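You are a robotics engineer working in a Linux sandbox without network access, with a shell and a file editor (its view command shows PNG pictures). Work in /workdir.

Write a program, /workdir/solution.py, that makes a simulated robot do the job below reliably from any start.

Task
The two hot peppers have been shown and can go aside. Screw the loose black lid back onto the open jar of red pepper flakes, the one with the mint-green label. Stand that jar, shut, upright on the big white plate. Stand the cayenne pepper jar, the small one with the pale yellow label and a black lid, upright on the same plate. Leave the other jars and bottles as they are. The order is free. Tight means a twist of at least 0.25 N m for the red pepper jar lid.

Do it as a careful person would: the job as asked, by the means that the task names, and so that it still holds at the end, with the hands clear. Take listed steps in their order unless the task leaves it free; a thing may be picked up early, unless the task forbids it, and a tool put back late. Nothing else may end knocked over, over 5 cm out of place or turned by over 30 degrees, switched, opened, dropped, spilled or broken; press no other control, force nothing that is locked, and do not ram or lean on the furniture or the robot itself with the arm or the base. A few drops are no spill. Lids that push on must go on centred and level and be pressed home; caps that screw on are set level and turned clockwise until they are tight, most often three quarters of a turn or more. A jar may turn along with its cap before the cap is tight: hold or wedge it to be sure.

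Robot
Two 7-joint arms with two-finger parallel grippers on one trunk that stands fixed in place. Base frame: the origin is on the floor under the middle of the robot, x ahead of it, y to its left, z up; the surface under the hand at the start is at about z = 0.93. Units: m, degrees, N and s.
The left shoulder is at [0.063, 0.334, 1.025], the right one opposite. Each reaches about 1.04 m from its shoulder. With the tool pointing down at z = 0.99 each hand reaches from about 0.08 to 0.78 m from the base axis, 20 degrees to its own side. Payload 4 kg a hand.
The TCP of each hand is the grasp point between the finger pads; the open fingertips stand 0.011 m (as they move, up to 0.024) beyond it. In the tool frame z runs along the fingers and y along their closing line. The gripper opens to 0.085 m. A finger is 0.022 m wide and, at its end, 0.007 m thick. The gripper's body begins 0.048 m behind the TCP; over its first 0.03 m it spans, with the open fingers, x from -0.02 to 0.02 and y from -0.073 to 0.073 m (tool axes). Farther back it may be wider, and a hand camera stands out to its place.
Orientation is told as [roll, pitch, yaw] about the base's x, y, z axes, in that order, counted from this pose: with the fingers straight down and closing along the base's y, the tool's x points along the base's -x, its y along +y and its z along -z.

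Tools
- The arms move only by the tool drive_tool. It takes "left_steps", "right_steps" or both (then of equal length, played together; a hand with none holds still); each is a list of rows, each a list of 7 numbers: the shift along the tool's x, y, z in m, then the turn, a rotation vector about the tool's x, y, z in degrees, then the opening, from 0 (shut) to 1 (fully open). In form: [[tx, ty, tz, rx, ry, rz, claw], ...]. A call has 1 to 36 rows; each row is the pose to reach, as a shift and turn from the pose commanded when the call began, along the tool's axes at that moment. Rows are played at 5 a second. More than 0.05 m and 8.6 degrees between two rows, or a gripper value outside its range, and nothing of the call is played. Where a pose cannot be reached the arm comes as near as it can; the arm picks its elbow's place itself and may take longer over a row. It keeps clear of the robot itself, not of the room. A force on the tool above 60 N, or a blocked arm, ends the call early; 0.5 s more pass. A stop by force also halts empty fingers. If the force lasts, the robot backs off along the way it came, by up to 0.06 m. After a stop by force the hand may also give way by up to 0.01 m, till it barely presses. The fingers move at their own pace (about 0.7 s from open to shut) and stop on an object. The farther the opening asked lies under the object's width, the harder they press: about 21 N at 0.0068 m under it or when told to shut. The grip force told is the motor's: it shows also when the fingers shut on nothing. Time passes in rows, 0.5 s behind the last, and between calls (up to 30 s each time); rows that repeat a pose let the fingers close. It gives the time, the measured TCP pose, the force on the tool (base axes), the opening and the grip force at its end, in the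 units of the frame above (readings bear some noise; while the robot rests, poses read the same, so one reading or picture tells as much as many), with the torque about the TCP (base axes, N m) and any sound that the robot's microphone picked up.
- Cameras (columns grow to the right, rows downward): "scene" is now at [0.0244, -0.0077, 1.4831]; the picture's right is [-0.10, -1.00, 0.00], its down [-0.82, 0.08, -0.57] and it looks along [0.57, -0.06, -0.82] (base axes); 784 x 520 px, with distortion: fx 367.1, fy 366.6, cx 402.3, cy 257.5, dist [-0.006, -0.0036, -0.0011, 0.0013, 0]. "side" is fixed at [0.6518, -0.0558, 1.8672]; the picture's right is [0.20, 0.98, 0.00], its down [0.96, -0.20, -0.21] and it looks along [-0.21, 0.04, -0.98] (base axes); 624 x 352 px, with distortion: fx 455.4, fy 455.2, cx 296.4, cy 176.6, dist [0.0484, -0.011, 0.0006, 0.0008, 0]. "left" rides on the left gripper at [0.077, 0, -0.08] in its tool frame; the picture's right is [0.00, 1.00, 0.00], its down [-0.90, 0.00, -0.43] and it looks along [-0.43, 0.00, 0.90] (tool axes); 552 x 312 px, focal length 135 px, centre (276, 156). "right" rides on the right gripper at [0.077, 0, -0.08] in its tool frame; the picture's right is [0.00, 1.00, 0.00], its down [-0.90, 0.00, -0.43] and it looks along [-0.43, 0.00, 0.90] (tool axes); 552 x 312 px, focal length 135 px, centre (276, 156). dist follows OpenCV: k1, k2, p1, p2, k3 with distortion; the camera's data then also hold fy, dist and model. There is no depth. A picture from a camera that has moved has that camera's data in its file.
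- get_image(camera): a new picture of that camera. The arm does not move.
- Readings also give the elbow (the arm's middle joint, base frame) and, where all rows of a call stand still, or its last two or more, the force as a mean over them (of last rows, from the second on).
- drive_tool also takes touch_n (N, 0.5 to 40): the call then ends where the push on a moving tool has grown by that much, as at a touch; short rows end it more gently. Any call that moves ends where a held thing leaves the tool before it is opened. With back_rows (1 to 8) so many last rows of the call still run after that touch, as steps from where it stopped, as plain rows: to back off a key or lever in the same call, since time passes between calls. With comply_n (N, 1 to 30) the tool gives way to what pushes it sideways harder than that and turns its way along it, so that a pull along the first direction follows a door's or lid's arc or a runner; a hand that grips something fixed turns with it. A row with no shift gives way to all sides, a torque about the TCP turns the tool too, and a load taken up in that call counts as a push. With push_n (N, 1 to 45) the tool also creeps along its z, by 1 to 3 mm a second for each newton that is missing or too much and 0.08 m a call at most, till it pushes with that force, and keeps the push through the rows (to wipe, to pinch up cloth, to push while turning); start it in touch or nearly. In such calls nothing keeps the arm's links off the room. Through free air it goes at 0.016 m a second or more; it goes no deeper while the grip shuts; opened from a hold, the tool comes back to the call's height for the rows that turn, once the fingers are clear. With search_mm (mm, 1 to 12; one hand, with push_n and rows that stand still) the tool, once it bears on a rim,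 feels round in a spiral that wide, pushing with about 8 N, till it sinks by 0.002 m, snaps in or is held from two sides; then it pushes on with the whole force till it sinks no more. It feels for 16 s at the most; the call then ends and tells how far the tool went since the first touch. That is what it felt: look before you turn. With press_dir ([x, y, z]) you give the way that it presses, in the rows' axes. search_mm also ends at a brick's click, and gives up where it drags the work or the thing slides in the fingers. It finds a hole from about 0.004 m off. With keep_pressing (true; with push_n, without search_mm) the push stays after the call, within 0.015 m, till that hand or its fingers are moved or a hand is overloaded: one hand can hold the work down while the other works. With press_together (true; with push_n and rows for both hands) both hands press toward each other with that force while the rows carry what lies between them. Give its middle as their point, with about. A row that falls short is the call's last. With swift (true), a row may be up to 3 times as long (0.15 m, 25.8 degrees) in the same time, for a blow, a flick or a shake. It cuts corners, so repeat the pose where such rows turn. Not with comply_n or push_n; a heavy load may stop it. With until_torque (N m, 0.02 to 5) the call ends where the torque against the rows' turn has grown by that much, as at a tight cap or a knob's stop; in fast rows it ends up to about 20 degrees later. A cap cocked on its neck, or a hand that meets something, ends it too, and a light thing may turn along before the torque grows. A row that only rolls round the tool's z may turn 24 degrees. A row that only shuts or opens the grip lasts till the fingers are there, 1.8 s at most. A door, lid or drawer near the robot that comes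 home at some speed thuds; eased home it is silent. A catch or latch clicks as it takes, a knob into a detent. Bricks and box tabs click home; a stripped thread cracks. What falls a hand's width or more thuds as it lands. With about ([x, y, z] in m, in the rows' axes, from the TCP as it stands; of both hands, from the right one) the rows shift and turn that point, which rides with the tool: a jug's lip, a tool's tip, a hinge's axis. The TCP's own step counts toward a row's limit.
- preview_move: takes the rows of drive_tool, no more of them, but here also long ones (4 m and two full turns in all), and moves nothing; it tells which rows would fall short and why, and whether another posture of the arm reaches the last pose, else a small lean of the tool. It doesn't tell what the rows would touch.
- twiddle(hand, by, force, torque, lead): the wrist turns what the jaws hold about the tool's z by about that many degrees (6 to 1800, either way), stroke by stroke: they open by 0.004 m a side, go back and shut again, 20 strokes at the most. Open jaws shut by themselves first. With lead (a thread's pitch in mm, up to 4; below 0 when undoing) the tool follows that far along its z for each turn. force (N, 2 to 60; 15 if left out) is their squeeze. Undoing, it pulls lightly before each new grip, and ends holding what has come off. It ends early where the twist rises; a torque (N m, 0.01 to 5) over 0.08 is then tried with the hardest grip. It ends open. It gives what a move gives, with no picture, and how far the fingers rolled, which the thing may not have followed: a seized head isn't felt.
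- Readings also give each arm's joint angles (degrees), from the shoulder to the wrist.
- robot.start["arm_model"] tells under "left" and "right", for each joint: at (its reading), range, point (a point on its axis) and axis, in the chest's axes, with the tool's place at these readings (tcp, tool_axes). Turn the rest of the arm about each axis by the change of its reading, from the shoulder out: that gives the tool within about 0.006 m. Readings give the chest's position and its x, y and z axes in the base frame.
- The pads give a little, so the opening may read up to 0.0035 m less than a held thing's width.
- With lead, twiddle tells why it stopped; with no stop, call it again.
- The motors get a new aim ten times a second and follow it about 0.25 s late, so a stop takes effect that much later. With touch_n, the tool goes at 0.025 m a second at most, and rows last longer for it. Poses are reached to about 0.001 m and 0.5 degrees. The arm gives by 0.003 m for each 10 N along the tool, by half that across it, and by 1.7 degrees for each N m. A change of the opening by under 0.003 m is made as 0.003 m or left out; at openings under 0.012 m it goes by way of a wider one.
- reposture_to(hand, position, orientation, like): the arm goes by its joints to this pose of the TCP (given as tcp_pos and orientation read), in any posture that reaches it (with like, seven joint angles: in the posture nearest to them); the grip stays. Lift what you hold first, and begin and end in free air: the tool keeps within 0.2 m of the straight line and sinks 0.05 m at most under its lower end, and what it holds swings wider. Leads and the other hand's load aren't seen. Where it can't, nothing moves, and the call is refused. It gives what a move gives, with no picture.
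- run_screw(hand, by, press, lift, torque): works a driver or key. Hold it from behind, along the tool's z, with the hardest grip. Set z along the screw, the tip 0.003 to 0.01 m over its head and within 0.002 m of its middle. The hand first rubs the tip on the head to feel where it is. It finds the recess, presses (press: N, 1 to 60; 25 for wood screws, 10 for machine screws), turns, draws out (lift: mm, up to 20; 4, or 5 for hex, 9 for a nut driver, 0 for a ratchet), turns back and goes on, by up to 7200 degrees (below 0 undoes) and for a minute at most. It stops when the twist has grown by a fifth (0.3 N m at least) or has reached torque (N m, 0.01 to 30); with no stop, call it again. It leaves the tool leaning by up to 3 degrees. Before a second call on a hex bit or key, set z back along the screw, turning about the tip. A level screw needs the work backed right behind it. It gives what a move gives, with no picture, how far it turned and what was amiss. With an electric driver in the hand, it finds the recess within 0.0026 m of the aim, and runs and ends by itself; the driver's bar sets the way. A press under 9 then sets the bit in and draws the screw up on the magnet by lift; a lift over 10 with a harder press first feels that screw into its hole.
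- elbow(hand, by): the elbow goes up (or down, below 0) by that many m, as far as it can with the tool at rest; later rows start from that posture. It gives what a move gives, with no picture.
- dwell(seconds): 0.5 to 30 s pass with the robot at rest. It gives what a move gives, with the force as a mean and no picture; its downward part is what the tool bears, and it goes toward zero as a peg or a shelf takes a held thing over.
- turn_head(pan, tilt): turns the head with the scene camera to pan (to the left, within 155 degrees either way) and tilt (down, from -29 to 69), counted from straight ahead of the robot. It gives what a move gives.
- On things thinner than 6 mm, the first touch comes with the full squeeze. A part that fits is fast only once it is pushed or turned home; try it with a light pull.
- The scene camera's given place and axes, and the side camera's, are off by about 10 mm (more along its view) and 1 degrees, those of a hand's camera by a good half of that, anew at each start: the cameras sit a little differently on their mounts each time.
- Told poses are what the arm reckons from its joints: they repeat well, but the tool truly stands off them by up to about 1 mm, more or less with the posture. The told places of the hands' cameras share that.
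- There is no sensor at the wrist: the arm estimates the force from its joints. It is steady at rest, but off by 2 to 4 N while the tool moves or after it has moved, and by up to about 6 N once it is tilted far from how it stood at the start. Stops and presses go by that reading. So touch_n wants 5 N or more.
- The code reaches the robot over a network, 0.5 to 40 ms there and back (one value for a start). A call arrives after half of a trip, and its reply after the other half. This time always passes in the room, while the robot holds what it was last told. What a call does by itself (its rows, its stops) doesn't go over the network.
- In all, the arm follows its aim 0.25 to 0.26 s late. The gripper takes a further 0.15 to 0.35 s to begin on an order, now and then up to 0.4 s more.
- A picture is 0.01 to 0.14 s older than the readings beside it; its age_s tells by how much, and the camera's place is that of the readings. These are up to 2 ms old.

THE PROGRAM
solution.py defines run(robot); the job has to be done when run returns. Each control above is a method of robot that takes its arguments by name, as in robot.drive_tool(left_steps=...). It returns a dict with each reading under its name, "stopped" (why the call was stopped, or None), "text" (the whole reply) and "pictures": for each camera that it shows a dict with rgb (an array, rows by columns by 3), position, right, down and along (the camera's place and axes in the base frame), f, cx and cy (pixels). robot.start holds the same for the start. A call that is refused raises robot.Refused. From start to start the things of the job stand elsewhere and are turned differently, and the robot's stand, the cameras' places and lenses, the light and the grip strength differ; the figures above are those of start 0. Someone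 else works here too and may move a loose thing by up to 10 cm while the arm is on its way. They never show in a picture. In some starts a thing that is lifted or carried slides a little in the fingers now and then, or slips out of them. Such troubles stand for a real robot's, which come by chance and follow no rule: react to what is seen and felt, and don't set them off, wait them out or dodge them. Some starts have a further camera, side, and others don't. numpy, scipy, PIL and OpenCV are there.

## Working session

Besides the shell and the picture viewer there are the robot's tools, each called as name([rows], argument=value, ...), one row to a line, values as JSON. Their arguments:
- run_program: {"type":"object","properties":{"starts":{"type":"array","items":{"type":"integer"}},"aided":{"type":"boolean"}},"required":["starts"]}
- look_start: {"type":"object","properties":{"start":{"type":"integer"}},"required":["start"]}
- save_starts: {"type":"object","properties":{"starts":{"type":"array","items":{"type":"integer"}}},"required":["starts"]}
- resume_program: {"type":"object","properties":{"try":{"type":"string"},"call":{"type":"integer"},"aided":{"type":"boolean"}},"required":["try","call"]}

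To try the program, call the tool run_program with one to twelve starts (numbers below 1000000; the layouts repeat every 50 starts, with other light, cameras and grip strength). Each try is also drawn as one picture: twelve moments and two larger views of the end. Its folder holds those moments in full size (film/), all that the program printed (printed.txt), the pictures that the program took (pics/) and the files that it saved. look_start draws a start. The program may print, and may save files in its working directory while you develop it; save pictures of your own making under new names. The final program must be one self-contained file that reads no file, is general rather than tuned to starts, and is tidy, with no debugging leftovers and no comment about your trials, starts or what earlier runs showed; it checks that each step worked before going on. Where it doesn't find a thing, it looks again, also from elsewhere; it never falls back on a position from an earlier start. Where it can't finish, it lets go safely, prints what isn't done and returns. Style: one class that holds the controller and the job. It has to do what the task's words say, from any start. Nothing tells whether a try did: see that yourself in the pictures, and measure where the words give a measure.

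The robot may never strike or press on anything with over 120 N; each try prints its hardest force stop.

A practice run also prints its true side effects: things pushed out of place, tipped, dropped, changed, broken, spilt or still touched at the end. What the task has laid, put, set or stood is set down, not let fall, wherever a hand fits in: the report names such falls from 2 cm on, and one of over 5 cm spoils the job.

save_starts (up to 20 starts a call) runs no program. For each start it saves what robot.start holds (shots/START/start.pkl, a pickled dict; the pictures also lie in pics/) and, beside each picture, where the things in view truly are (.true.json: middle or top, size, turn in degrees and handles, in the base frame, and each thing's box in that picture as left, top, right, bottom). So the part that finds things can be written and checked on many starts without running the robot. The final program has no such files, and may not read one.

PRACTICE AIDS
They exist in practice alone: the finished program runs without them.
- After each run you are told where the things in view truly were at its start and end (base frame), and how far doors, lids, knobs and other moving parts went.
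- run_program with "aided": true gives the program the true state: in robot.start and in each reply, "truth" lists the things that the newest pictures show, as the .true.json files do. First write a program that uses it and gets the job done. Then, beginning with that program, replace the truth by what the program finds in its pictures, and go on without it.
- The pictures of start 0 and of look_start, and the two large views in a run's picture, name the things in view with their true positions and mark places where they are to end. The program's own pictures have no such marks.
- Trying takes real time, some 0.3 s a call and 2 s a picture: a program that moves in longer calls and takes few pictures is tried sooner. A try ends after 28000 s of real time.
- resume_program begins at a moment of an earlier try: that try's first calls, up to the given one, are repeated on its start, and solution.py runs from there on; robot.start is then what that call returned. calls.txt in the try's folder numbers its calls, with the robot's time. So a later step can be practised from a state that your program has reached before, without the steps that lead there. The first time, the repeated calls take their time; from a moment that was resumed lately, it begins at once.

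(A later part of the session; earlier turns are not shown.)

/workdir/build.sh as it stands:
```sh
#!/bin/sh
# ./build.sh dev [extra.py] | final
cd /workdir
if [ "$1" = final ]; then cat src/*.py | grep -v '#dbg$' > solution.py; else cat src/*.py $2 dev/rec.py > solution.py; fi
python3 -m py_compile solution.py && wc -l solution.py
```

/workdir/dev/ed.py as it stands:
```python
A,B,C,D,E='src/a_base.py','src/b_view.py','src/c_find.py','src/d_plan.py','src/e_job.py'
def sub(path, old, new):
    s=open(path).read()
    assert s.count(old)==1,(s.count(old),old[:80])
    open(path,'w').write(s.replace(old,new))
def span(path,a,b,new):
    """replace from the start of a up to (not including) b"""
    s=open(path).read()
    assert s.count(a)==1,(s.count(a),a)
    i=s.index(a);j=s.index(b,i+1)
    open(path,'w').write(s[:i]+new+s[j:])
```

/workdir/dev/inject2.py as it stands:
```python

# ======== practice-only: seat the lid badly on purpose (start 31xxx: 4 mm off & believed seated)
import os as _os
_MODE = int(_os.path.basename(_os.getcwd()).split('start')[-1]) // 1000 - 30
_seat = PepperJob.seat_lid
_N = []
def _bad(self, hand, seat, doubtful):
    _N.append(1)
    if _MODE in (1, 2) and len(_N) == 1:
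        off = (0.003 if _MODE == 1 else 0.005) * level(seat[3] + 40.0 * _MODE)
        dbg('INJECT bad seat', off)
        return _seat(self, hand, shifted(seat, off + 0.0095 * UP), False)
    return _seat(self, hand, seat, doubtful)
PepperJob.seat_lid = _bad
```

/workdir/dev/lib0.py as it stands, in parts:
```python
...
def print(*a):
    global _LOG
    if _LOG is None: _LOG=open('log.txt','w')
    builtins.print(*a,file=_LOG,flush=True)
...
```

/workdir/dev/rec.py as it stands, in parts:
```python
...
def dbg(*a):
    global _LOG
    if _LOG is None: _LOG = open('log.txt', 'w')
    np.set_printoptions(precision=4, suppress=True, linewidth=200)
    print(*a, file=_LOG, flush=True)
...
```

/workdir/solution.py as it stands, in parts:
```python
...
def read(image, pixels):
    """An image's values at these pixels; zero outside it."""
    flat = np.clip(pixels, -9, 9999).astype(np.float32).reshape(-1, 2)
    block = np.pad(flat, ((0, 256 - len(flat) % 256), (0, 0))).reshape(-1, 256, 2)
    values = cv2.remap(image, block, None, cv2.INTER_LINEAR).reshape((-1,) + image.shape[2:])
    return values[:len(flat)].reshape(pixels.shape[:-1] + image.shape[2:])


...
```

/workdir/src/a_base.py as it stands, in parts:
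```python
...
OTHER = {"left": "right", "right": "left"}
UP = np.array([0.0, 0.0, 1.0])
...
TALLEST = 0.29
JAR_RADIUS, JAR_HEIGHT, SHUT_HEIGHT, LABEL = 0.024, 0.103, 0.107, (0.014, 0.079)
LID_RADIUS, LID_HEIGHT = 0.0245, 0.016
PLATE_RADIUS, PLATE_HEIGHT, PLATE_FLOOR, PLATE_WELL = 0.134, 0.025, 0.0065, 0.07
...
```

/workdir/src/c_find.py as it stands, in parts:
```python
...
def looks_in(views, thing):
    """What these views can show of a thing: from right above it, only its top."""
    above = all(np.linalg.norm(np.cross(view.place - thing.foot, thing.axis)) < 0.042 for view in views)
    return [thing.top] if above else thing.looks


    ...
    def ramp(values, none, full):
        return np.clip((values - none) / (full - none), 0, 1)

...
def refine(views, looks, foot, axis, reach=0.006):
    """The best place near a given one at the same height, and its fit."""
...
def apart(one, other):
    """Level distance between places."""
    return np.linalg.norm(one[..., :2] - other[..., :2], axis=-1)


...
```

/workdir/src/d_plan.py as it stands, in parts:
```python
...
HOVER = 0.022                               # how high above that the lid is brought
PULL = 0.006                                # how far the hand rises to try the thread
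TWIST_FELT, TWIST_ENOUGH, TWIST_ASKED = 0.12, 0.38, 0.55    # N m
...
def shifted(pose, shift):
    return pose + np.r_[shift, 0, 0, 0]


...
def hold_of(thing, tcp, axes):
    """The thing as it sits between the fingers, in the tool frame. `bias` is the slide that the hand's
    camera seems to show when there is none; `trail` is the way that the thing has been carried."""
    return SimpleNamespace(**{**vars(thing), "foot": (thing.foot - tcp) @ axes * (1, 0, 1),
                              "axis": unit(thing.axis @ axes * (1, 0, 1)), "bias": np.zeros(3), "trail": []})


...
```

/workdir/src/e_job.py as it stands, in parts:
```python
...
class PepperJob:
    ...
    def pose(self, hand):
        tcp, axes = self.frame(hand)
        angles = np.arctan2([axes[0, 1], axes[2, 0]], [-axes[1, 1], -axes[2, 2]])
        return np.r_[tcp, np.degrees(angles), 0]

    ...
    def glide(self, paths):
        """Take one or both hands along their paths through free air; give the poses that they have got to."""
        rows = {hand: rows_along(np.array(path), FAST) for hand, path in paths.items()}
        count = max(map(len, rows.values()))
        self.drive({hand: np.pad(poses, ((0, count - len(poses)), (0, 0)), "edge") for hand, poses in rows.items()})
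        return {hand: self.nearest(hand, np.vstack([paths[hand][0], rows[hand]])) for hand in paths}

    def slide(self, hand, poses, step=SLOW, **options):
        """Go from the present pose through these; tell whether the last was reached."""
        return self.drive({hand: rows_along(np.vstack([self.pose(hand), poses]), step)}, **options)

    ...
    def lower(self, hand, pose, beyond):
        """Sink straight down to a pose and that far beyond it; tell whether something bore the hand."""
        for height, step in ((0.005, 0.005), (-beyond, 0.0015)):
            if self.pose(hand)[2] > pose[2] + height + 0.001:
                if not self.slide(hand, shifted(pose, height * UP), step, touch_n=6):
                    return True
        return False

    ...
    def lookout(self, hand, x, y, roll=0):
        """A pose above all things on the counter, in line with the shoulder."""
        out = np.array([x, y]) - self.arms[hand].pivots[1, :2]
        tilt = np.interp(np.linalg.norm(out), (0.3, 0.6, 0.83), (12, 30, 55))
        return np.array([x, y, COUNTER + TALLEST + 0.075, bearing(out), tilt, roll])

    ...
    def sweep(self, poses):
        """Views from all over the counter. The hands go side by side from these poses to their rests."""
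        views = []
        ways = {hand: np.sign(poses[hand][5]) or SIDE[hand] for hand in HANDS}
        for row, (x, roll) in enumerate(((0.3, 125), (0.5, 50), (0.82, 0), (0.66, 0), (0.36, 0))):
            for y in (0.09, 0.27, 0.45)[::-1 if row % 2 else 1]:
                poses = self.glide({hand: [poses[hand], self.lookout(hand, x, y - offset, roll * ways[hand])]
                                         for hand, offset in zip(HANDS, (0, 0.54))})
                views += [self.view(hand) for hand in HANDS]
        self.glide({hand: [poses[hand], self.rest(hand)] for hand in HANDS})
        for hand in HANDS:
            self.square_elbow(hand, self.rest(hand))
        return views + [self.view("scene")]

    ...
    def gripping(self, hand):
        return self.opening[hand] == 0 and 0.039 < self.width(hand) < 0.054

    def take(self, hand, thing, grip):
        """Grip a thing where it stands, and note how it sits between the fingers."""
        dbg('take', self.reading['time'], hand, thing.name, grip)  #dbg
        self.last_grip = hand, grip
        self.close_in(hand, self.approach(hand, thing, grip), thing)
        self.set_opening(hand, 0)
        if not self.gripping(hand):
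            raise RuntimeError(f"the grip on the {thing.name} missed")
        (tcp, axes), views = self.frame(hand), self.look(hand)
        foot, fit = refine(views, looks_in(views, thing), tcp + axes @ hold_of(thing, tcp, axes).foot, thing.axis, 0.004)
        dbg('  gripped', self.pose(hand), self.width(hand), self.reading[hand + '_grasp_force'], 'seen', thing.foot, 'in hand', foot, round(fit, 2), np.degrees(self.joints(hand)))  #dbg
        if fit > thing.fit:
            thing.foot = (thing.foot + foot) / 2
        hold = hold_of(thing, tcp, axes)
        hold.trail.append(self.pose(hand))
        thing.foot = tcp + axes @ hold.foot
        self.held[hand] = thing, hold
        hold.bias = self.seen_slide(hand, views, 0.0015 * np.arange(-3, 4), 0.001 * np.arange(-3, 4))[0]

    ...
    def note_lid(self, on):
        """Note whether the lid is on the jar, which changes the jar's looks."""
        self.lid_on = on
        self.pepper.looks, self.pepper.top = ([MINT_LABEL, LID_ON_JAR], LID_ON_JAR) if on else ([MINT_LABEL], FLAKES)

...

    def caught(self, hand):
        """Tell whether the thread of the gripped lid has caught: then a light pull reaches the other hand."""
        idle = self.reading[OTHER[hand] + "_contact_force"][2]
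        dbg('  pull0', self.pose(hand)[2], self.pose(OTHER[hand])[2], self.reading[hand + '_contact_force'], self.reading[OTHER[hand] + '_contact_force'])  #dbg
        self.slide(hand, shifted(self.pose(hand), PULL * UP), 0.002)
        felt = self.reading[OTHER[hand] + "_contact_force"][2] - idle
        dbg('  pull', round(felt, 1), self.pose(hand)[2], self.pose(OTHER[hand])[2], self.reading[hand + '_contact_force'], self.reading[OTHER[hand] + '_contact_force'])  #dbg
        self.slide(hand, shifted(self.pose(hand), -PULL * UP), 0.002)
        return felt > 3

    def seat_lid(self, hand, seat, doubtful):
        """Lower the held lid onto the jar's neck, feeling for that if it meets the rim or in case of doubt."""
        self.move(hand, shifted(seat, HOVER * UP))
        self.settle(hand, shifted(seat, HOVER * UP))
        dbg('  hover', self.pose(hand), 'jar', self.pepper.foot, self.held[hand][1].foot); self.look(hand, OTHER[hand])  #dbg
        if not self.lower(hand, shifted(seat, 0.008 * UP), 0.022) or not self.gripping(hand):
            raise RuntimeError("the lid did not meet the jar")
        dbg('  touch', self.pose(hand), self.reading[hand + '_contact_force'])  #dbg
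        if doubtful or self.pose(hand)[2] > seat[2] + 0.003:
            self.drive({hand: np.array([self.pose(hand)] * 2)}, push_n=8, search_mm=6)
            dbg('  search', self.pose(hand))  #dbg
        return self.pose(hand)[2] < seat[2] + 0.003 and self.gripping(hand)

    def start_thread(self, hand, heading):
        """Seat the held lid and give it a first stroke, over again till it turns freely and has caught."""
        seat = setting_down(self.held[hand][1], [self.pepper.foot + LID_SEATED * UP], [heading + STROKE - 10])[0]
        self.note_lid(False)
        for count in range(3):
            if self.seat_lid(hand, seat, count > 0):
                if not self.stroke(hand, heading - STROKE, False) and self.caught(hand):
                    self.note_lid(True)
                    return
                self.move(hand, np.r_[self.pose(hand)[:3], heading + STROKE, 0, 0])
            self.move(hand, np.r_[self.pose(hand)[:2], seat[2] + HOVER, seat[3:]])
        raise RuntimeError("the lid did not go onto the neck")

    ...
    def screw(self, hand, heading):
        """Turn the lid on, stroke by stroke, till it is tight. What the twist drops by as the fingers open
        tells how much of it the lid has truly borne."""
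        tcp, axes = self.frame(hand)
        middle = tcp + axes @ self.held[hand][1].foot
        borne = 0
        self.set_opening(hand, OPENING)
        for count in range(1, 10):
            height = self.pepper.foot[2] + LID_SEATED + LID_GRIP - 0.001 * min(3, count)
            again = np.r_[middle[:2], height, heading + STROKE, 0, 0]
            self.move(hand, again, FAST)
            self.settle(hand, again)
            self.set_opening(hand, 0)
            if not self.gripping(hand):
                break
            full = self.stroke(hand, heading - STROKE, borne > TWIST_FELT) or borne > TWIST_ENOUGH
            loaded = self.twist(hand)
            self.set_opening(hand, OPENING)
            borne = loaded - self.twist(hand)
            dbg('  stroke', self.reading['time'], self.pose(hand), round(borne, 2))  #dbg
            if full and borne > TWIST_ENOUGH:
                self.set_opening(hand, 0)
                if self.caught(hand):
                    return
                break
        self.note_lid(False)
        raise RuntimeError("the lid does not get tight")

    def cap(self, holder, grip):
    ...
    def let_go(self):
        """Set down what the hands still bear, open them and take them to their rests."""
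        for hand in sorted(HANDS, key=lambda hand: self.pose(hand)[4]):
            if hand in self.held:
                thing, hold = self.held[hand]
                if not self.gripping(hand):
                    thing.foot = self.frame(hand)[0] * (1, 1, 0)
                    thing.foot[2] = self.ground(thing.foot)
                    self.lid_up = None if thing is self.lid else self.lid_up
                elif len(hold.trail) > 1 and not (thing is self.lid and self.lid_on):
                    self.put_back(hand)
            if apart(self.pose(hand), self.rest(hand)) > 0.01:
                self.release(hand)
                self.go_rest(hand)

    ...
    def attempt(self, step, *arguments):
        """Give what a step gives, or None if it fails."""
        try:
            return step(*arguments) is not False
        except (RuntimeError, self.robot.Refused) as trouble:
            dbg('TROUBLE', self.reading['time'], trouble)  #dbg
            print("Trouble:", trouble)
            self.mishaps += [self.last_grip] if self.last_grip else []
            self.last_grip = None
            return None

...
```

View /workdir/runs/026_start26002/film.png

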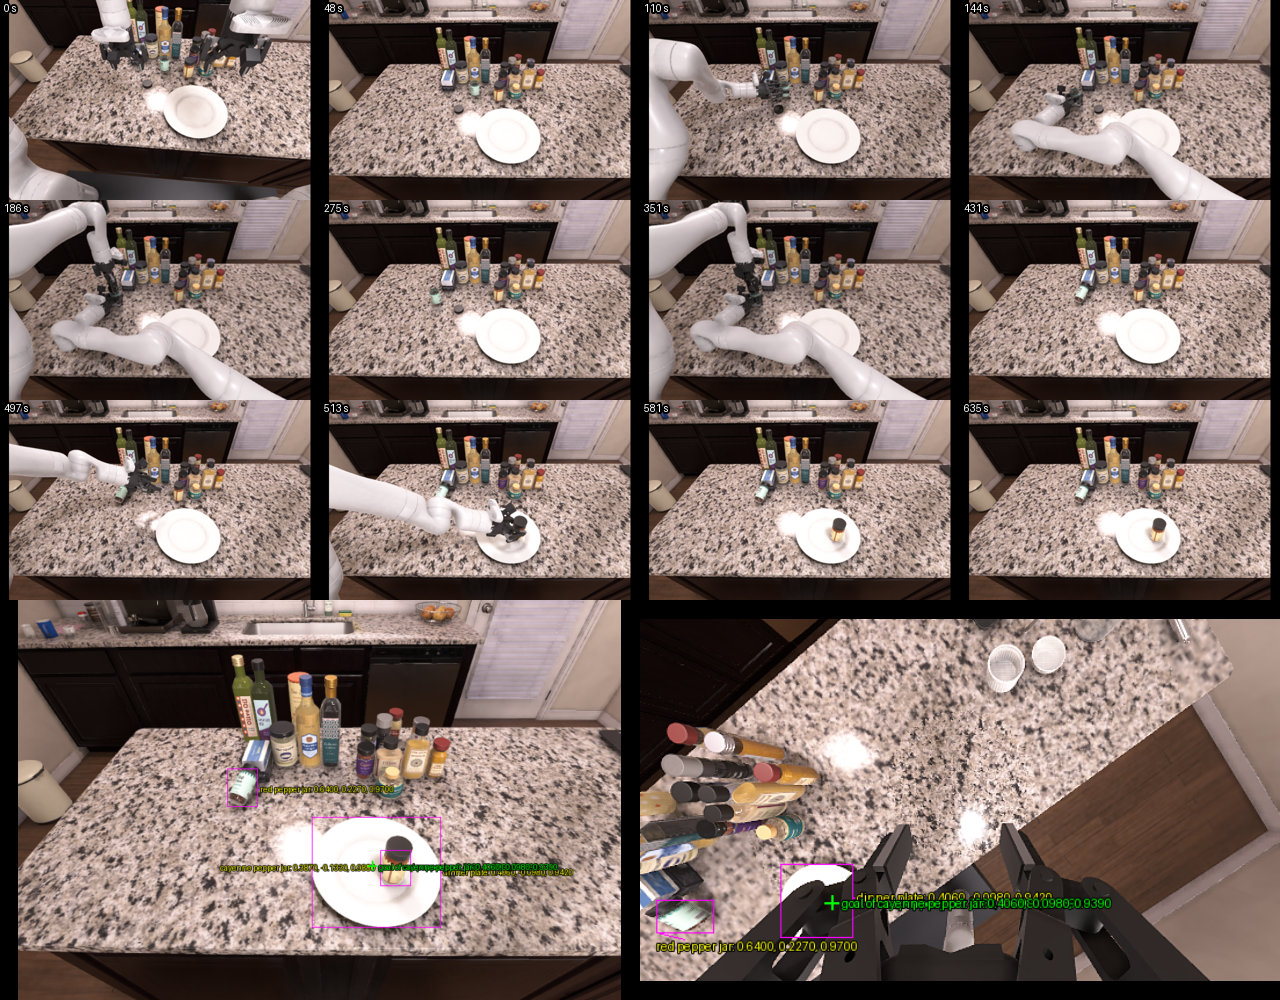

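```bash
cd /workdir; python3 - <<'EOF'
import sys;sys.path.insert(0,'dev')
from ed import *
span(E,'    def caught(','    def seat_lid(','''    def caught(self, hand):
        """Find out by a light pull whether the gripped lid is fast on the held jar: then the hands do not part."""
        def gap():
            return self.pose(hand)[2] - self.pose(OTHER[hand])[2]

        before = gap()
        self.slide(hand, shifted(self.pose(hand), PULL * UP), 0.002)
        self.note_lid(self.gripping(hand) and gap() < before + PULL / 4)
        dbg('  pull', self.lid_on, round(1000 * (gap() - before), 1), self.pose(hand)[2], self.reading[hand + '_contact_force'], self.reading[OTHER[hand] + '_contact_force'])  #dbg
        self.slide(hand, shifted(self.pose(hand), -PULL * UP), 0.002)
        return self.lid_on

''')
sub(E,'''        self.note_lid(False)
        for count in range(3):
''','''        for count in range(3):
''')
sub(E,'''                    self.note_lid(True)
                    return
''','''                    return
''')
sub(E,'''            if not self.gripping(hand):
                break
            full =''','''            if not self.gripping(hand):
                self.note_lid(False)
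                break
            full =''')
sub(E,'''                break
        self.note_lid(False)
        raise RuntimeError("the lid does not get tight")''','''                break
        raise RuntimeError("the lid does not get tight")''')
sub(E,'''not (thing is self.lid and self.lid_on):''','''not (len(self.held) == 2 and thing is self.lid and self.caught(hand)):''')
sub(D,'PULL = 0.006','PULL = 0.008')
EOF
grep -n "def let_go" -A16 src/e_job.py; ./build.sh dev dev/inject2.py; grep -n "take.*lid" -A1 runs/026_start31005/log.txt | head -3
```

```text
964:    def let_go(self):
965-        """Set down what the hands still bear, open them and take them to their rests."""
966-        for hand in sorted(HANDS, key=lambda hand: self.pose(hand)[4]):
967-            if hand in self.held:
968-                thing, hold = self.held[hand]
969-                if not self.gripping(hand):
970-                    thing.foot = self.frame(hand)[0] * (1, 1, 0)
971-                    thing.foot[2] = self.ground(thing.foot)
972-                    self.lid_up = None if thing is self.lid else self.lid_up
973-                elif len(hold.trail) > 1 and not (len(self.held) == 2 and thing is self.lid and self.caught(hand)):
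974-                    self.put_back(hand)
975-            if apart(self.pose(hand), self.rest(hand)) > 0.01:
976-                self.release(hand)
977-                self.go_rest(hand)
978-
979-    def take_stock(self, thoroughly):
980-        """Make sure where the things are, by a new survey if a look from the rests does not tell."""
1770 solution.py
33:take 76.6 left lid [  0.5497   0.1297   0.954  -75.       0.       0.    ]
34-   ! call 71 None ['every row is in reach']
--
```

run_program(starts=[26002,31005], aided=true)

```text
start 26002: the program ran to its end; ended at 351 s after 329 calls; force stops 0; side effects: none; picture: runs/027_start26002/film.png
truly, at the start (base frame, m): red pepper jar middle [0.667, 0.052, 0.982], turned -128.0 degrees; dinner plate middle [0.406, -0.098, 0.942], turned 83.0 degrees; cayenne pepper jar middle [0.629, -0.072, 0.982], turned 66.0 degrees; red pepper jar lid middle [0.55, 0.13, 0.938], turned -90.0 degrees; cayenne pepper jar lid middle [0.629, -0.072, 1.029], turned 66.0 degrees; butter block middle [0.751, 0.209, 0.986], turned -91.0 degrees; seasoned salt jar cap middle [0.657, -0.165, 0.998], turned -88.0 degrees; butter block middle [0.749, 0.208, 0.949], turned -89.0 degrees; white wine vinegar bottle cap middle [0.791, 0.059, 1.188], turned -85.0 degrees; tallow jar lid middle [0.797, 0.136, 1.045], turned -77.0 degrees; white wine vinegar bottle middle [0.791, 0.059, 1.062], turned -85.0 degrees; balsamic vinegar bottle cap middle [0.786, -0.005, 1.187], turned -93.0 degrees; tallow jar middle [0.797, 0.136, 0.989], turned -77.0 degrees; seasoned salt jar middle [0.657, -0.165, 0.965], turned -88.0 degrees; balsamic vinegar bottle middle [0.786, -0.005, 1.062], turned -93.0 degrees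; stone ground mustard bottle cap middle [0.726, -0.24, 1.086], turned -92.0 degrees
truly, at the end (base frame, m): red pepper jar middle [0.371, -0.117, 0.988], turned -159.0 degrees; dinner plate middle [0.406, -0.098, 0.942], turned 83.0 degrees; cayenne pepper jar middle [0.425, -0.067, 0.988], turned 59.0 degrees
truly, parts that move: grinder head turns from 0 (shut) to 360 (open) degrees: -0 at the start, -0 to -0 on the way, -0 at the end

start 31005: the program ran to its end; ended at 316 s after 280 calls; force stops 0; side effects: none; picture: runs/027_start31005/film.png
truly, at the start (base frame, m): red pepper jar middle [0.635, 0.245, 0.982], turned -98.0 degrees; dinner plate middle [0.345, -0.332, 0.942], turned -94.0 degrees; cayenne pepper jar middle [0.686, 0.006, 0.982], turned 117.0 degrees; seasoned salt jar cap middle [0.657, -0.165, 0.998], turned -88.0 degrees; seasoned salt jar middle [0.657, -0.165, 0.965], turned -88.0 degrees; cayenne pepper jar lid middle [0.686, 0.006, 1.029], turned 117.0 degrees; stone ground mustard bottle cap middle [0.726, -0.24, 1.086], turned -92.0 degrees; dijon mustard bottle cap middle [0.728, -0.166, 1.045], turned -89.0 degrees; cajun seasoning jar lid middle [0.728, -0.101, 1.027], turned -90.0 degrees; red pepper jar lid middle [0.55, 0.13, 0.938], turned -90.0 degrees; dijon mustard bottle middle [0.728, -0.166, 0.991], turned -89.0 degrees; stone ground mustard bottle middle [0.726, -0.24, 1.011], turned -92.0 degrees; cajun seasoning jar middle [0.728, -0.101, 0.98], turned -90.0 degrees
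truly, at the end (base frame, m): red pepper jar middle [0.31, -0.355, 0.988], turned -163.0 degrees; dinner plate middle [0.345, -0.332, 0.942], turned -94.0 degrees; cayenne pepper jar middle [0.364, -0.301, 0.988], turned 42.0 degrees; red pepper jar lid middle [0.31, -0.355, 1.035], turned 24.0 degrees; cayenne pepper jar lid middle [0.364, -0.301, 1.035], turned 42.0 degrees
truly, parts that move: grinder head turns from 0 (shut) to 360 (open) degrees: -0 at the start, -0 to -0 on the way, -0 at the end
```

```bash
cd /workdir; python3 dev/sm.py 027 | cut -c1-300; for s in 31005 26002; do echo == $s; grep -E "INJECT|TROUBLE|  pull|  touch|  search|  stroke|  hover" runs/027_start$s/log.txt | cut -c1-135 | head -22; done; grep "TRUE.*red pepper jar" runs/027_start26002/log.txt | tail -2
```

```text
027_start26002 survey L:red slid R:red L:lid search s0.06 s0.08 s0.66 L:red L:cay cpu74 | turn 273 dz=0.047 slip@104 red 11mm tilt0
027_start31005 survey R:red L:lid search s0.06 s0.06 s0.74 L:red L:cay cpu50 | turn 273 dz=0.047 slip@262 cay 6mm tilt1
== 31005
INJECT bad seat [0.0017 0.0025 0.    ]
  hover [ 0.6361  0.2467  1.0783 14.9993  0.2     0.    ] jar [0.6351 0.2443 0.93  ] [0.001  0.     0.0238]
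  touch [ 0.6359  0.2459  1.0569 15.3003 -0.1     0.    ] [-0.3, -0.2, 2.1]
  pull False 5.5 1.0626 [0.1, -1.4, 0.5] [-3.0, -0.3, -2.0]
  hover [ 0.6343  0.2435  1.0691 14.7     0.      0.    ] jar [0.6351 0.2443 0.93  ] [0.001  0.     0.0238]
  touch [ 0.6348  0.2444  1.057  14.8     0.      0.    ] [-0.6, -1.5, 1.6]
  search [ 0.633   0.2448  1.0474 15.0998  0.1     0.    ]
  pull True -0.3 1.0489 [0.3, 1.7, -4.3] [-3.6, -1.3, 1.3]
  stroke 155.3 [  0.6336   0.2468   1.046  -54.9      0.       0.    ] 0.06
  stroke 171.9 [  0.634    0.2457   1.0445 -54.7998   0.1      0.    ] 0.06
  stroke 189.2 [  0.6334   0.2442   1.044  -17.8      0.       0.    ] 0.74
  pull True -0.2 1.0469 [-0.5, -2.7, -3.9] [-2.1, 1.7, 1.2]
== 26002
  hover [ 0.6031  0.2495  1.0686 15.      0.      0.    ] jar [0.6039 0.2493 0.93  ] [ 0.0005 -0.      0.0239]
  touch [ 0.6039  0.2485  1.0573 14.8986  0.4     0.    ] [0.2, -0.5, -0.5]
  search [ 0.6006  0.2503  1.0476 14.7     0.6     0.    ]
  pull True 0.1 1.0487 [0.7, 2.1, -4.4] [-4.1, -2.3, 1.6]
  stroke 198.0 [  0.6022   0.2511   1.0453 -55.      -0.1      0.    ] 0.06
  stroke 213.8 [  0.6022   0.2517   1.0436 -55.      -0.1      0.    ] 0.08
  stroke 234.4 [  0.6022   0.2499   1.0457 -17.7      0.2      0.    ] 0.66
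  pull True 0.1 1.0487 [-0.3, -2.4, -5.4] [-0.6, 2.1, -0.6]
      TRUE 285 red pepper jar ([0.371, -0.117, 0.988], 0) -159.0
      TRUE 285 red pepper jar lid ([0.371, -0.117, 1.035], 0) 70.0
```

```bash
cd /workdir; python3 - <<'EOF'
import sys;sys.path.insert(0,'dev')
from ed import *
sub(E,'''        if not self.lower(hand, shifted(seat, 0.008 * UP), 0.022) or not self.gripping(hand):
''','''        if not (self.gripping(hand) and self.lower(hand, shifted(seat, 0.008 * UP), 0.022)):
''')
sub(E,'''        """Give what a step gives, or None if it fails."""''','''        """Try a step: True if it was done, False if it found nothing to do, None if it failed."""''')
sub(E,'''                poses = self.glide({hand: [poses[hand], self.lookout(hand, x, y - offset, roll * ways[hand])]
                                         for hand, offset''','''                poses = self.glide({hand: [poses[hand], self.lookout(hand, x, y - offset, roll * ways[hand])]
                                    for hand, offset''')
EOF
./build.sh final; awk 'length>120{print FILENAME": "FNR": "$0}' solution.py; python3 -m pyflakes solution.py 2>/dev/null; python3 - <<'EOF'
import ast,re,collections
s=open('/workdir/solution.py').read();t=ast.parse(s)
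names=collections.Counter(re.findall(r'\w+',s))
for n in ast.walk(t):
    if isinstance(n,ast.FunctionDef):
        if names[n.name]<2: print('unused def',n.name)
        used={x.id for x in ast.walk(n) if isinstance(x,ast.Name) and isinstance(x.ctx,ast.Load)}
        for x in ast.walk(n):
            if isinstance(x,ast.Name) and isinstance(x.ctx,ast.Store) and x.id not in used and x.id!='_': print('unused var',n.name,x.id)
        for a in n.args.args:
            if a.arg not in used and a.arg not in('self','_'): print('unused arg',n.name,a.arg)
for n in t.body:
    if isinstance(n,ast.Assign):
        for x in ast.walk(n.targets[0]):
            if isinstance(x,ast.Name) and names[x.id]<2: print('unused const',x.id)
EOF
sed -n '/def go_rest/,/def withdraw/p' src/e_job.py
```

```text
1689 solution.py
solution.py: 415:         "black": ramp(light + 2.3 * (warm + yellow), 0.85, 0.42) * ramp(np.hypot(warm + 0.03, yellow + 0.02), 0.16, 0.08),
solution.py: 957:         return np.interp(apart(places, self.plate.foot), radii, (PLATE_FLOOR, 0.017, PLATE_HEIGHT, PLATE_HEIGHT), right=0)
solution.py: 1280:         foot, fit = refine(views, looks_in(views, thing), tcp + axes @ hold_of(thing, tcp, axes).foot, thing.axis, 0.004)
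unused def __init__
unused const JAR_HEIGHT
    def go_rest(self, hand):
        """Take an open hand to its rest; if it finds no way, it rises and goes there by its joints."""
        rest = self.rest(hand)
        if apart(self.pose(hand), rest) > 0.01:
            try:
                self.travel(hand, rest)
            except RuntimeError:
                self.slide(hand, np.r_[self.pose(hand)[:2], rest[2] + 0.02, self.pose(hand)[3], 45, 0])
                if self.pose(hand)[2] < rest[2] - 0.02:
                    raise
            self.square_elbow(hand, rest)

    def withdraw(self, hand, thing):
```

```bash
cd /workdir; python3 - <<'EOF'
import sys;sys.path.insert(0,'dev')
from ed import *
sub(A,'JAR_RADIUS, JAR_HEIGHT, SHUT_HEIGHT, LABEL = 0.024, 0.103, 0.107,','JAR_RADIUS, SHUT_HEIGHT, LABEL = 0.024, 0.107,')
sub(C,'''        "black": ramp(light + 2.3 * (warm + yellow), 0.85, 0.42) * ramp(np.hypot''','''        "black": ramp(light + 2.3 * (warm + yellow), 0.85, 0.42)
        * ramp(np.hypot''')
sub(E,'''        return np.interp(apart(places, self.plate.foot), radii, (PLATE_FLOOR, 0.017, PLATE_HEIGHT, PLATE_HEIGHT), right=0)''','''        heights = (PLATE_FLOOR, 0.017, PLATE_HEIGHT, PLATE_HEIGHT)
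        return np.interp(apart(places, self.plate.foot), radii, heights, right=0)''')
sub(E,'''        foot, fit = refine(views, looks_in(views, thing), tcp + axes @ hold_of(thing, tcp, axes).foot, thing.axis, 0.004)''','''        centred = tcp + axes @ hold_of(thing, tcp, axes).foot
        foot, fit = refine(views, looks_in(views, thing), centred, thing.axis, 0.004)''')
sub(E,'except (RuntimeError, self.robot.Refused) as trouble:','except (RuntimeError, ValueError, self.robot.Refused) as trouble:')
EOF
./build.sh dev
```

```text
1759 solution.py
```

run_program(starts=[41000,41051,41103,41154,41206,41257,41308,41359,41410,41463,41514,41567], aided=true)

```text
start 41000: the program ran to its end; ended at 355 s after 330 calls; force stops 0; side effects: none; picture: runs/028_start41000/film.png
truly, at the start (base frame, m): red pepper jar middle [0.693, -0.058, 0.982], turned 84.0 degrees; dinner plate middle [0.433, -0.205, 0.942], turned -175.0 degrees; cayenne pepper jar middle [0.571, 0.178, 0.982], turned 154.0 degrees; cayenne pepper jar lid middle [0.571, 0.178, 1.029], turned 154.0 degrees; red pepper jar lid middle [0.6, 0.08, 0.938], turned -90.0 degrees; butter block middle [0.801, 0.159, 0.986], turned -91.0 degrees; seasoned salt jar cap middle [0.707, -0.215, 0.998], turned -88.0 degrees; butter block middle [0.799, 0.158, 0.949], turned -89.0 degrees; tallow jar lid middle [0.847, 0.086, 1.045], turned -77.0 degrees; seasoned salt jar middle [0.707, -0.215, 0.965], turned -88.0 degrees; white wine vinegar bottle cap middle [0.841, 0.009, 1.188], turned -85.0 degrees
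truly, at the end (base frame, m): red pepper jar middle [0.413, -0.239, 0.988], turned 85.0 degrees; dinner plate middle [0.433, -0.205, 0.942], turned -175.0 degrees; cayenne pepper jar middle [0.452, -0.173, 0.988], turned 154.0 degrees; red pepper jar lid middle [0.413, -0.239, 1.035], turned 41.0 degrees
truly, parts that move: grinder head turns from 0 (shut) to 360 (open) degrees: -0 at the start, -0 to -0 on the way, -0 at the end

start 41051: the program ran to its end; ended at 370 s after 315 calls; force stops 0; side effects: none; picture: runs/028_start41051/film.png
truly, at the start (base frame, m): red pepper jar middle [0.782, 0.371, 0.982], turned 12.0 degrees; dinner plate middle [0.456, -0.2, 0.942], turned -71.0 degrees; cayenne pepper jar middle [0.656, 0.09, 0.982], turned -57.0 degrees; red pepper jar lid middle [0.6, 0.18, 0.938], turned -90.0 degrees; cayenne pepper jar lid middle [0.656, 0.09, 1.029], turned -57.0 degrees; seasoned salt jar cap middle [0.707, -0.115, 0.998], turned -88.0 degrees; seasoned salt jar middle [0.707, -0.115, 0.965], turned -88.0 degrees; dijon mustard bottle cap middle [0.778, -0.116, 1.045], turned -89.0 degrees; cajun seasoning jar lid middle [0.778, -0.051, 1.027], turned -90.0 degrees; stone ground mustard bottle cap middle [0.776, -0.19, 1.086], turned -92.0 degrees; butter block middle [0.801, 0.259, 0.986], turned -91.0 degrees; dijon mustard bottle middle [0.778, -0.116, 0.991], turned -89.0 degrees; cajun seasoning jar middle [0.778, -0.051, 0.98], turned -90.0 degrees; stone ground mustard bottle middle [0.776, -0.19, 1.011], turned -92.0 degrees
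truly, at the end (base frame, m): red pepper jar middle [0.438, -0.232, 0.988], turned -42.0 degrees; dinner plate middle [0.456, -0.2, 0.942], turned -71.0 degrees; cayenne pepper jar middle [0.477, -0.168, 0.988], turned -94.0 degrees; red pepper jar lid middle [0.438, -0.232, 1.035], turned -48.0 degrees
truly, parts that move: grinder head turns from 0 (shut) to 360 (open) degrees: -0 at the start, -0 to -0 on the way, -0 at the end

start 41103: the program ran to its end; ended at 406 s after 364 calls; force stops 0; side effects: none; picture: runs/028_start41103/film.png
truly, at the start (base frame, m): red pepper jar middle [0.692, 0.066, 0.982], turned 108.0 degrees; dinner plate middle [0.462, -0.277, 0.942], turned 177.0 degrees; cayenne pepper jar middle [0.671, 0.359, 0.982], turned -156.0 degrees; red pepper jar lid middle [0.55, 0.18, 0.938], turned -90.0 degrees; cayenne pepper jar lid middle [0.671, 0.359, 1.029], turned -156.0 degrees; seasoned salt jar cap middle [0.657, -0.115, 0.998], turned -88.0 degrees; seasoned salt jar middle [0.657, -0.115, 0.965], turned -88.0 degrees; stone ground mustard bottle cap middle [0.726, -0.19, 1.086], turned -92.0 degrees; butter block middle [0.751, 0.259, 0.986], turned -91.0 degrees; dijon mustard bottle cap middle [0.728, -0.116, 1.045], turned -89.0 degrees; butter block middle [0.749, 0.258, 0.949], turned -89.0 degrees; cajun seasoning jar lid middle [0.728, -0.051, 1.027], turned -90.0 degrees; tallow jar lid middle [0.797, 0.186, 1.045], turned -77.0 degrees; stone ground mustard bottle middle [0.726, -0.19, 1.011], turned -92.0 degrees; white wine vinegar bottle cap middle [0.791, 0.109, 1.188], turned -85.0 degrees; curry powder jar lid middle [0.735, -0.255, 1.036], turned -92.0 degrees
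truly, at the end (base frame, m): red pepper jar middle [0.462, -0.317, 0.988], turned 81.0 degrees; dinner plate middle [0.462, -0.277, 0.942], turned 177.0 degrees; cayenne pepper jar middle [0.463, -0.237, 0.988], turned -176.0 degrees; red pepper jar lid middle [0.462, -0.317, 1.035], turned 23.0 degrees; cayenne pepper jar lid middle [0.463, -0.237, 1.035], turned -176.0 degrees
truly, parts that move: grinder head turns from 0 (shut) to 360 (open) degrees: -0 at the start, -0 to -0 on the way, -0 at the end
Trouble: something has been moved

start 41154: the program ran to its end; ended at 363 s after 306 calls; force stops 0; side effects: none; picture: runs/028_start41154/film.png
truly, at the start (base frame, m): red pepper jar middle [0.666, -0.019, 0.982], turned 64.0 degrees; dinner plate middle [0.417, -0.254, 0.942], turned 13.0 degrees; cayenne pepper jar middle [0.61, 0.26, 0.982], turned 136.0 degrees; cayenne pepper jar lid middle [0.61, 0.26, 1.029], turned 136.0 degrees; red pepper jar lid middle [0.55, 0.13, 0.938], turned -90.0 degrees; seasoned salt jar cap middle [0.657, -0.165, 0.998], turned -88.0 degrees; seasoned salt jar middle [0.657, -0.165, 0.965], turned -88.0 degrees; stone ground mustard bottle cap middle [0.726, -0.24, 1.086], turned -92.0 degrees; dijon mustard bottle cap middle [0.728, -0.166, 1.045], turned -89.0 degrees; stone ground mustard bottle middle [0.726, -0.24, 1.011], turned -92.0 degrees; cajun seasoning jar lid middle [0.728, -0.101, 1.027], turned -90.0 degrees; curry powder jar lid middle [0.735, -0.305, 1.036], turned -92.0 degrees; dijon mustard bottle middle [0.728, -0.166, 0.991], turned -89.0 degrees; butter block middle [0.751, 0.209, 0.986], turned -91.0 degrees; cajun seasoning jar middle [0.728, -0.101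, 0.98], turned -90.0 degrees; curry powder jar middle [0.735, -0.305, 0.985], turned -92.0 degrees
truly, at the end (base frame, m): red pepper jar middle [0.419, -0.294, 0.988], turned 64.0 degrees; dinner plate middle [0.417, -0.254, 0.942], turned 13.0 degrees; cayenne pepper jar middle [0.418, -0.216, 0.988], turned 137.0 degrees; red pepper jar lid middle [0.419, -0.294, 1.035], turned 30.0 degrees
truly, parts that move: grinder head turns from 0 (shut) to 360 (open) degrees: -0 at the start, -0 to -0 on the way, -0 at the end

start 41206: the program ran to its end; ended at 359 s after 322 calls; force stops 0; side effects: none; picture: runs/028_start41206/film.png
truly, at the start (base frame, m): red pepper jar middle [0.69, 0.074, 0.982], turned -103.0 degrees; dinner plate middle [0.369, -0.146, 0.942], turned 101.0 degrees; cayenne pepper jar middle [0.594, 0.223, 0.982], turned -174.0 degrees; cayenne pepper jar lid middle [0.594, 0.223, 1.029], turned -174.0 degrees; red pepper jar lid middle [0.55, 0.13, 0.938], turned -90.0 degrees; seasoned salt jar cap middle [0.657, -0.165, 0.998], turned -88.0 degrees; seasoned salt jar middle [0.657, -0.165, 0.965], turned -88.0 degrees; cajun seasoning jar lid middle [0.728, -0.1, 1.027], turned -90.0 degrees; dijon mustard bottle cap middle [0.728, -0.165, 1.045], turned -89.0 degrees; stone ground mustard bottle cap middle [0.727, -0.24, 1.086], turned -92.0 degrees; cajun seasoning jar middle [0.728, -0.1, 0.98], turned -90.0 degrees; dijon mustard bottle middle [0.728, -0.165, 0.991], turned -89.0 degrees; stone ground mustard bottle middle [0.727, -0.24, 1.011], turned -92.0 degrees; balsamic vinegar bottle cap middle [0.786, -0.004, 1.187], turned -93.0 degrees; balsamic vinegar bottle middle [0.786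, -0.004, 1.062], turned -93.0 degrees; curry powder jar lid middle [0.735, -0.304, 1.036], turned -92.0 degrees
truly, at the end (base frame, m): red pepper jar middle [0.349, -0.179, 0.988], turned -132.0 degrees; dinner plate middle [0.369, -0.146, 0.942], turned 101.0 degrees; cayenne pepper jar middle [0.388, -0.113, 0.988], turned 172.0 degrees
truly, parts that move: grinder head turns from 0 (shut) to 360 (open) degrees: -0 at the start, -0 to -0 on the way, -0 at the end

start 41257: the program ran to its end; ended at 384 s after 338 calls; force stops 0; side effects: none; picture: runs/028_start41257/film.png
truly, at the start (base frame, m): red pepper jar middle [0.638, 0.06, 0.982], turned -136.0 degrees; dinner plate middle [0.385, -0.371, 0.942], turned -20.0 degrees; cayenne pepper jar middle [0.568, 0.231, 0.982], turned 87.0 degrees; cayenne pepper jar lid middle [0.568, 0.231, 1.029], turned 87.0 degrees; red pepper jar lid middle [0.55, 0.13, 0.938], turned -90.0 degrees; seasoned salt jar cap middle [0.657, -0.165, 0.998], turned -88.0 degrees; seasoned salt jar middle [0.657, -0.165, 0.965], turned -88.0 degrees; stone ground mustard bottle cap middle [0.727, -0.24, 1.086], turned -92.0 degrees; dijon mustard bottle cap middle [0.728, -0.165, 1.045], turned -89.0 degrees; stone ground mustard bottle middle [0.727, -0.24, 1.011], turned -92.0 degrees; cajun seasoning jar lid middle [0.728, -0.1, 1.027], turned -90.0 degrees; dijon mustard bottle middle [0.728, -0.165, 0.991], turned -89.0 degrees; curry powder jar lid middle [0.735, -0.304, 1.036], turned -92.0 degrees; cajun seasoning jar middle [0.728, -0.1, 0.98], turned -90.0 degrees; curry powder jar middle [0.735, -0.304, 0.985], turned -92.0 degrees; butter block middle [0.751, 0.209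, 0.986], turned -91.0 degrees
truly, at the end (base frame, m): red pepper jar middle [0.367, -0.407, 0.988], turned -139.0 degrees; dinner plate middle [0.385, -0.371, 0.942], turned -19.0 degrees; cayenne pepper jar middle [0.386, -0.333, 0.988], turned 87.0 degrees; red pepper jar lid middle [0.367, -0.407, 1.035], turned -32.0 degrees; cayenne pepper jar lid middle [0.386, -0.333, 1.035], turned 87.0 degrees
truly, parts that move: grinder head turns from 0 (shut) to 360 (open) degrees: -0 at the start, -0 to -0 on the way, -0 at the end

start 41308: the program ran to its end; ended at 390 s after 337 calls; force stops 0; side effects: none; picture: runs/028_start41308/film.png
truly, at the start (base frame, m): red pepper jar middle [0.642, 0.069, 0.982], turned -164.0 degrees; dinner plate middle [0.416, -0.203, 0.942], turned 20.0 degrees; cayenne pepper jar middle [0.773, 0.336, 0.982], turned 175.0 degrees; red pepper jar lid middle [0.55, 0.13, 0.938], turned -90.0 degrees; seasoned salt jar cap middle [0.657, -0.165, 0.998], turned -88.0 degrees; seasoned salt jar middle [0.657, -0.165, 0.965], turned -88.0 degrees; butter block middle [0.751, 0.209, 0.986], turned -91.0 degrees; cajun seasoning jar lid middle [0.728, -0.101, 1.027], turned -90.0 degrees; dijon mustard bottle cap middle [0.728, -0.166, 1.045], turned -89.0 degrees; butter block middle [0.749, 0.208, 0.949], turned -89.0 degrees; stone ground mustard bottle cap middle [0.726, -0.24, 1.086], turned -92.0 degrees; cajun seasoning jar middle [0.728, -0.101, 0.98], turned -90.0 degrees; cayenne pepper jar lid middle [0.773, 0.336, 1.029], turned 175.0 degrees; tallow jar lid middle [0.797, 0.136, 1.045], turned -77.0 degrees; dijon mustard bottle middle [0.728, -0.166, 0.991], turned -89.0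 degrees; white wine vinegar bottle cap middle [0.791, 0.059, 1.188], turned -85.0 degrees
truly, at the end (base frame, m): red pepper jar middle [0.395, -0.236, 0.988], turned 169.0 degrees; dinner plate middle [0.416, -0.203, 0.942], turned 20.0 degrees; cayenne pepper jar middle [0.418, -0.164, 0.988], turned 147.0 degrees; red pepper jar lid middle [0.395, -0.236, 1.035], turned -31.0 degrees
truly, parts that move: grinder head turns from 0 (shut) to 360 (open) degrees: -0 at the start, -0 to -0 on the way, -0 at the end

start 41359: the program ran to its end; ended at 1384 s after 797 calls; force stops 0; side effects: none; picture: runs/028_start41359/film.png
truly, at the start (base frame, m): red pepper jar middle [0.322, 0.037, 0.982], turned 110.0 degrees; dinner plate middle [0.862, 0.11, 0.942], turned -7.0 degrees; cayenne pepper jar middle [0.538, 0.076, 0.982], turned 148.0 degrees; balsamic vinegar bottle cap middle [0.463, 0.055, 1.187], turned 87.0 degrees; avocado oil bottle cap middle [0.372, -0.144, 1.196], turned 87.0 degrees; tallow jar lid middle [0.453, -0.086, 1.045], turned 103.0 degrees; butter block middle [0.499, -0.159, 0.986], turned 89.0 degrees; pepper grinder cap middle [0.392, 0.216, 1.037], turned 90.0 degrees; avocado oil bottle middle [0.372, -0.144, 1.067], turned 87.0 degrees; oregano jar lid middle [0.428, 0.168, 1.027], turned 104.0 degrees; grinder head middle [0.392, 0.216, 1.022], turned to -0.0 degrees (shut 0.0, open 360.0); garlic powder jar lid middle [0.337, 0.26, 1.032], turned 86.0 degrees; olive oil bottle cap middle [0.322, -0.211, 1.189], turned 92.0 degrees; white wine vinegar bottle cap middle [0.459, -0.009, 1.188], turned 95.0 degrees; sea salt canister lid middle [0.312, -0.041, 1.136], turned 93.0 degrees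; butter block middle [0.501, -0.158, 0.949], turned 91.0 degrees
truly, at the end (base frame, m): red pepper jar middle [0.884, 0.144, 0.988], turned -132.0 degrees; dinner plate middle [0.862, 0.11, 0.942], turned -7.0 degrees; cayenne pepper jar middle [0.538, 0.076, 0.982], turned 148.0 degrees; curry powder jar lid middle [0.515, 0.355, 1.036], turned 88.0 degrees; turmeric jar lid middle [0.412, 0.321, 1.042], turned 58.0 degrees; stone ground mustard bottle cap middle [0.523, 0.29, 1.086], turned 88.0 degrees; curry powder jar middle [0.515, 0.355, 0.985], turned 88.0 degrees; olive oil bottle cap middle [0.322, -0.211, 1.189], turned 92.0 degrees; turmeric jar middle [0.412, 0.321, 0.988], turned 58.0 degrees; garlic powder jar lid middle [0.337, 0.26, 1.032], turned 86.0 degrees; stone ground mustard bottle middle [0.523, 0.29, 1.011], turned 88.0 degrees
truly, parts that move: grinder head turns from 0 (shut) to 360 (open) degrees: -0 at the start, -0 to -0 on the way, -0 at the end; spice drawer slides from 0 (shut) to 380 (open) mm: 0 at the start, 0 to 0 on the way, 0 at the end
Not done: standing the cayenne jar on the plate

start 41410: the program ran to its end; ended at 358 s after 329 calls; force stops 0; side effects: none; picture: runs/028_start41410/film.png
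truly, at the start (base frame, m): red pepper jar middle [0.683, 0.172, 0.982], turned 34.0 degrees; dinner plate middle [0.42, -0.044, 0.942], turned 155.0 degrees; cayenne pepper jar middle [0.746, 0.338, 0.982], turned 172.0 degrees; seasoned salt jar cap middle [0.657, -0.115, 0.998], turned -88.0 degrees; seasoned salt jar middle [0.657, -0.115, 0.965], turned -88.0 degrees; red pepper jar lid middle [0.55, 0.18, 0.938], turned -90.0 degrees; dijon mustard bottle cap middle [0.728, -0.116, 1.045], turned -89.0 degrees; cajun seasoning jar lid middle [0.728, -0.051, 1.027], turned -90.0 degrees; stone ground mustard bottle cap middle [0.726, -0.19, 1.086], turned -92.0 degrees; dijon mustard bottle middle [0.728, -0.116, 0.991], turned -89.0 degrees; cajun seasoning jar middle [0.728, -0.051, 0.98], turned -90.0 degrees; stone ground mustard bottle middle [0.726, -0.19, 1.011], turned -92.0 degrees; curry powder jar lid middle [0.735, -0.255, 1.036], turned -92.0 degrees; balsamic vinegar bottle cap middle [0.786, 0.045, 1.187], turned -93.0 degrees; curry powder jar middle [0.735, -0.255, 0.985], turned -92.0 degrees; balsamic vinegar bottle middle [0.786, 0.045, 1.062], turned -93.0 degrees
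truly, at the end (base frame, m): red pepper jar middle [0.398, -0.077, 0.988], turned 26.0 degrees; dinner plate middle [0.42, -0.044, 0.942], turned 155.0 degrees; cayenne pepper jar middle [0.438, -0.013, 0.988], turned 165.0 degrees
truly, parts that move: grinder head turns from 0 (shut) to 360 (open) degrees: -0 at the start, -0 to -0 on the way, -0 at the end

start 41463: the program ran to its end; ended at 361 s after 305 calls; force stops 0; side effects: none; picture: runs/028_start41463/film.png
truly, at the start (base frame, m): red pepper jar middle [0.654, -0.005, 0.982], turned -34.0 degrees; dinner plate middle [0.348, 0.064, 0.942], turned 88.0 degrees; cayenne pepper jar middle [0.585, 0.293, 0.982], turned 164.0 degrees; cayenne pepper jar lid middle [0.585, 0.293, 1.029], turned 163.0 degrees; seasoned salt jar cap middle [0.657, -0.165, 0.998], turned -88.0 degrees; red pepper jar lid middle [0.55, 0.13, 0.938], turned -90.0 degrees; seasoned salt jar middle [0.657, -0.165, 0.965], turned -88.0 degrees; cajun seasoning jar lid middle [0.728, -0.1, 1.027], turned -90.0 degrees; dijon mustard bottle cap middle [0.728, -0.165, 1.045], turned -89.0 degrees; stone ground mustard bottle cap middle [0.727, -0.24, 1.086], turned -92.0 degrees; cajun seasoning jar middle [0.728, -0.1, 0.98], turned -90.0 degrees; dijon mustard bottle middle [0.728, -0.165, 0.991], turned -89.0 degrees; stone ground mustard bottle middle [0.727, -0.24, 1.011], turned -92.0 degrees; balsamic vinegar bottle cap middle [0.786, -0.004, 1.187], turned -93.0 degrees; curry powder jar lid middle [0.735, -0.304, 1.036], turned -92.0 degrees; balsamic vinegar bottle middle [0.786, -0.004, 1.062], turned -93.0 degrees
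truly, at the end (base frame, m): red pepper jar middle [0.328, 0.028, 0.988], turned -26.0 degrees; dinner plate middle [0.348, 0.064, 0.942], turned 88.0 degrees; cayenne pepper jar middle [0.368, 0.096, 0.988], turned 142.0 degrees
truly, parts that move: grinder head turns from 0 (shut) to 360 (open) degrees: -0 at the start, -0 to -0 on the way, -0 at the end

start 41514: the program ran to its end; ended at 356 s after 318 calls; force stops 0; side effects: none; picture: runs/028_start41514/film.png
truly, at the start (base frame, m): red pepper jar middle [0.862, 0.251, 0.982], turned -70.0 degrees; dinner plate middle [0.437, -0.196, 0.942], turned -66.0 degrees; cayenne pepper jar middle [0.726, 0.326, 0.982], turned 152.0 degrees; red pepper jar lid middle [0.6, 0.08, 0.938], turned -90.0 degrees; seasoned salt jar cap middle [0.707, -0.215, 0.998], turned -88.0 degrees; cayenne pepper jar lid middle [0.726, 0.326, 1.029], turned 152.0 degrees; seasoned salt jar middle [0.707, -0.215, 0.965], turned -88.0 degrees; cajun seasoning jar lid middle [0.778, -0.151, 1.027], turned -90.0 degrees; dijon mustard bottle cap middle [0.778, -0.216, 1.045], turned -89.0 degrees
truly, at the end (base frame, m): red pepper jar middle [0.438, -0.238, 0.988], turned -57.0 degrees; dinner plate middle [0.437, -0.196, 0.942], turned -66.0 degrees; cayenne pepper jar middle [0.439, -0.162, 0.988], turned 152.0 degrees; red pepper jar lid middle [0.438, -0.238, 1.035], turned 32.0 degrees
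truly, parts that move: grinder head turns from 0 (shut) to 360 (open) degrees: -0 at the start, -0 to -0 on the way, -0 at the end

start 41567: the program ran to its end; ended at 363 s after 323 calls; force stops 0; side effects: none; picture: runs/028_start41567/film.png
truly, at the start (base frame, m): red pepper jar middle [0.735, 0.357, 0.982], turned 74.0 degrees; dinner plate middle [0.476, -0.174, 0.942], turned 7.0 degrees; cayenne pepper jar middle [0.585, 0.298, 0.982], turned 7.0 degrees; cayenne pepper jar lid middle [0.585, 0.298, 1.029], turned 7.0 degrees; seasoned salt jar cap middle [0.707, -0.115, 0.998], turned -88.0 degrees; seasoned salt jar middle [0.707, -0.115, 0.965], turned -88.0 degrees; red pepper jar lid middle [0.6, 0.18, 0.938], turned -90.0 degrees; dijon mustard bottle cap middle [0.778, -0.116, 1.045], turned -89.0 degrees; cajun seasoning jar lid middle [0.778, -0.051, 1.027], turned -90.0 degrees; stone ground mustard bottle cap middle [0.776, -0.19, 1.086], turned -92.0 degrees; cajun seasoning jar middle [0.778, -0.051, 0.98], turned -90.0 degrees; dijon mustard bottle middle [0.778, -0.116, 0.991], turned -89.0 degrees; balsamic vinegar bottle cap middle [0.836, 0.045, 1.187], turned -93.0 degrees; stone ground mustard bottle middle [0.776, -0.19, 1.011], turned -92.0 degrees; white wine vinegar bottle cap middle [0.841, 0.109, 1.188], turned -85.0 degrees; curry powder jar lid middle [0.785, -0.255, 1.036], turned -92.0 degrees
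truly, at the end (base frame, m): red pepper jar middle [0.456, -0.206, 0.988], turned 57.0 degrees; dinner plate middle [0.476, -0.174, 0.942], turned 7.0 degrees; cayenne pepper jar middle [0.496, -0.141, 0.988], turned 11.0 degrees
truly, parts that move: grinder head turns from 0 (shut) to 360 (open) degrees: -0 at the start, -0 to -0 on the way, -0 at the end
```

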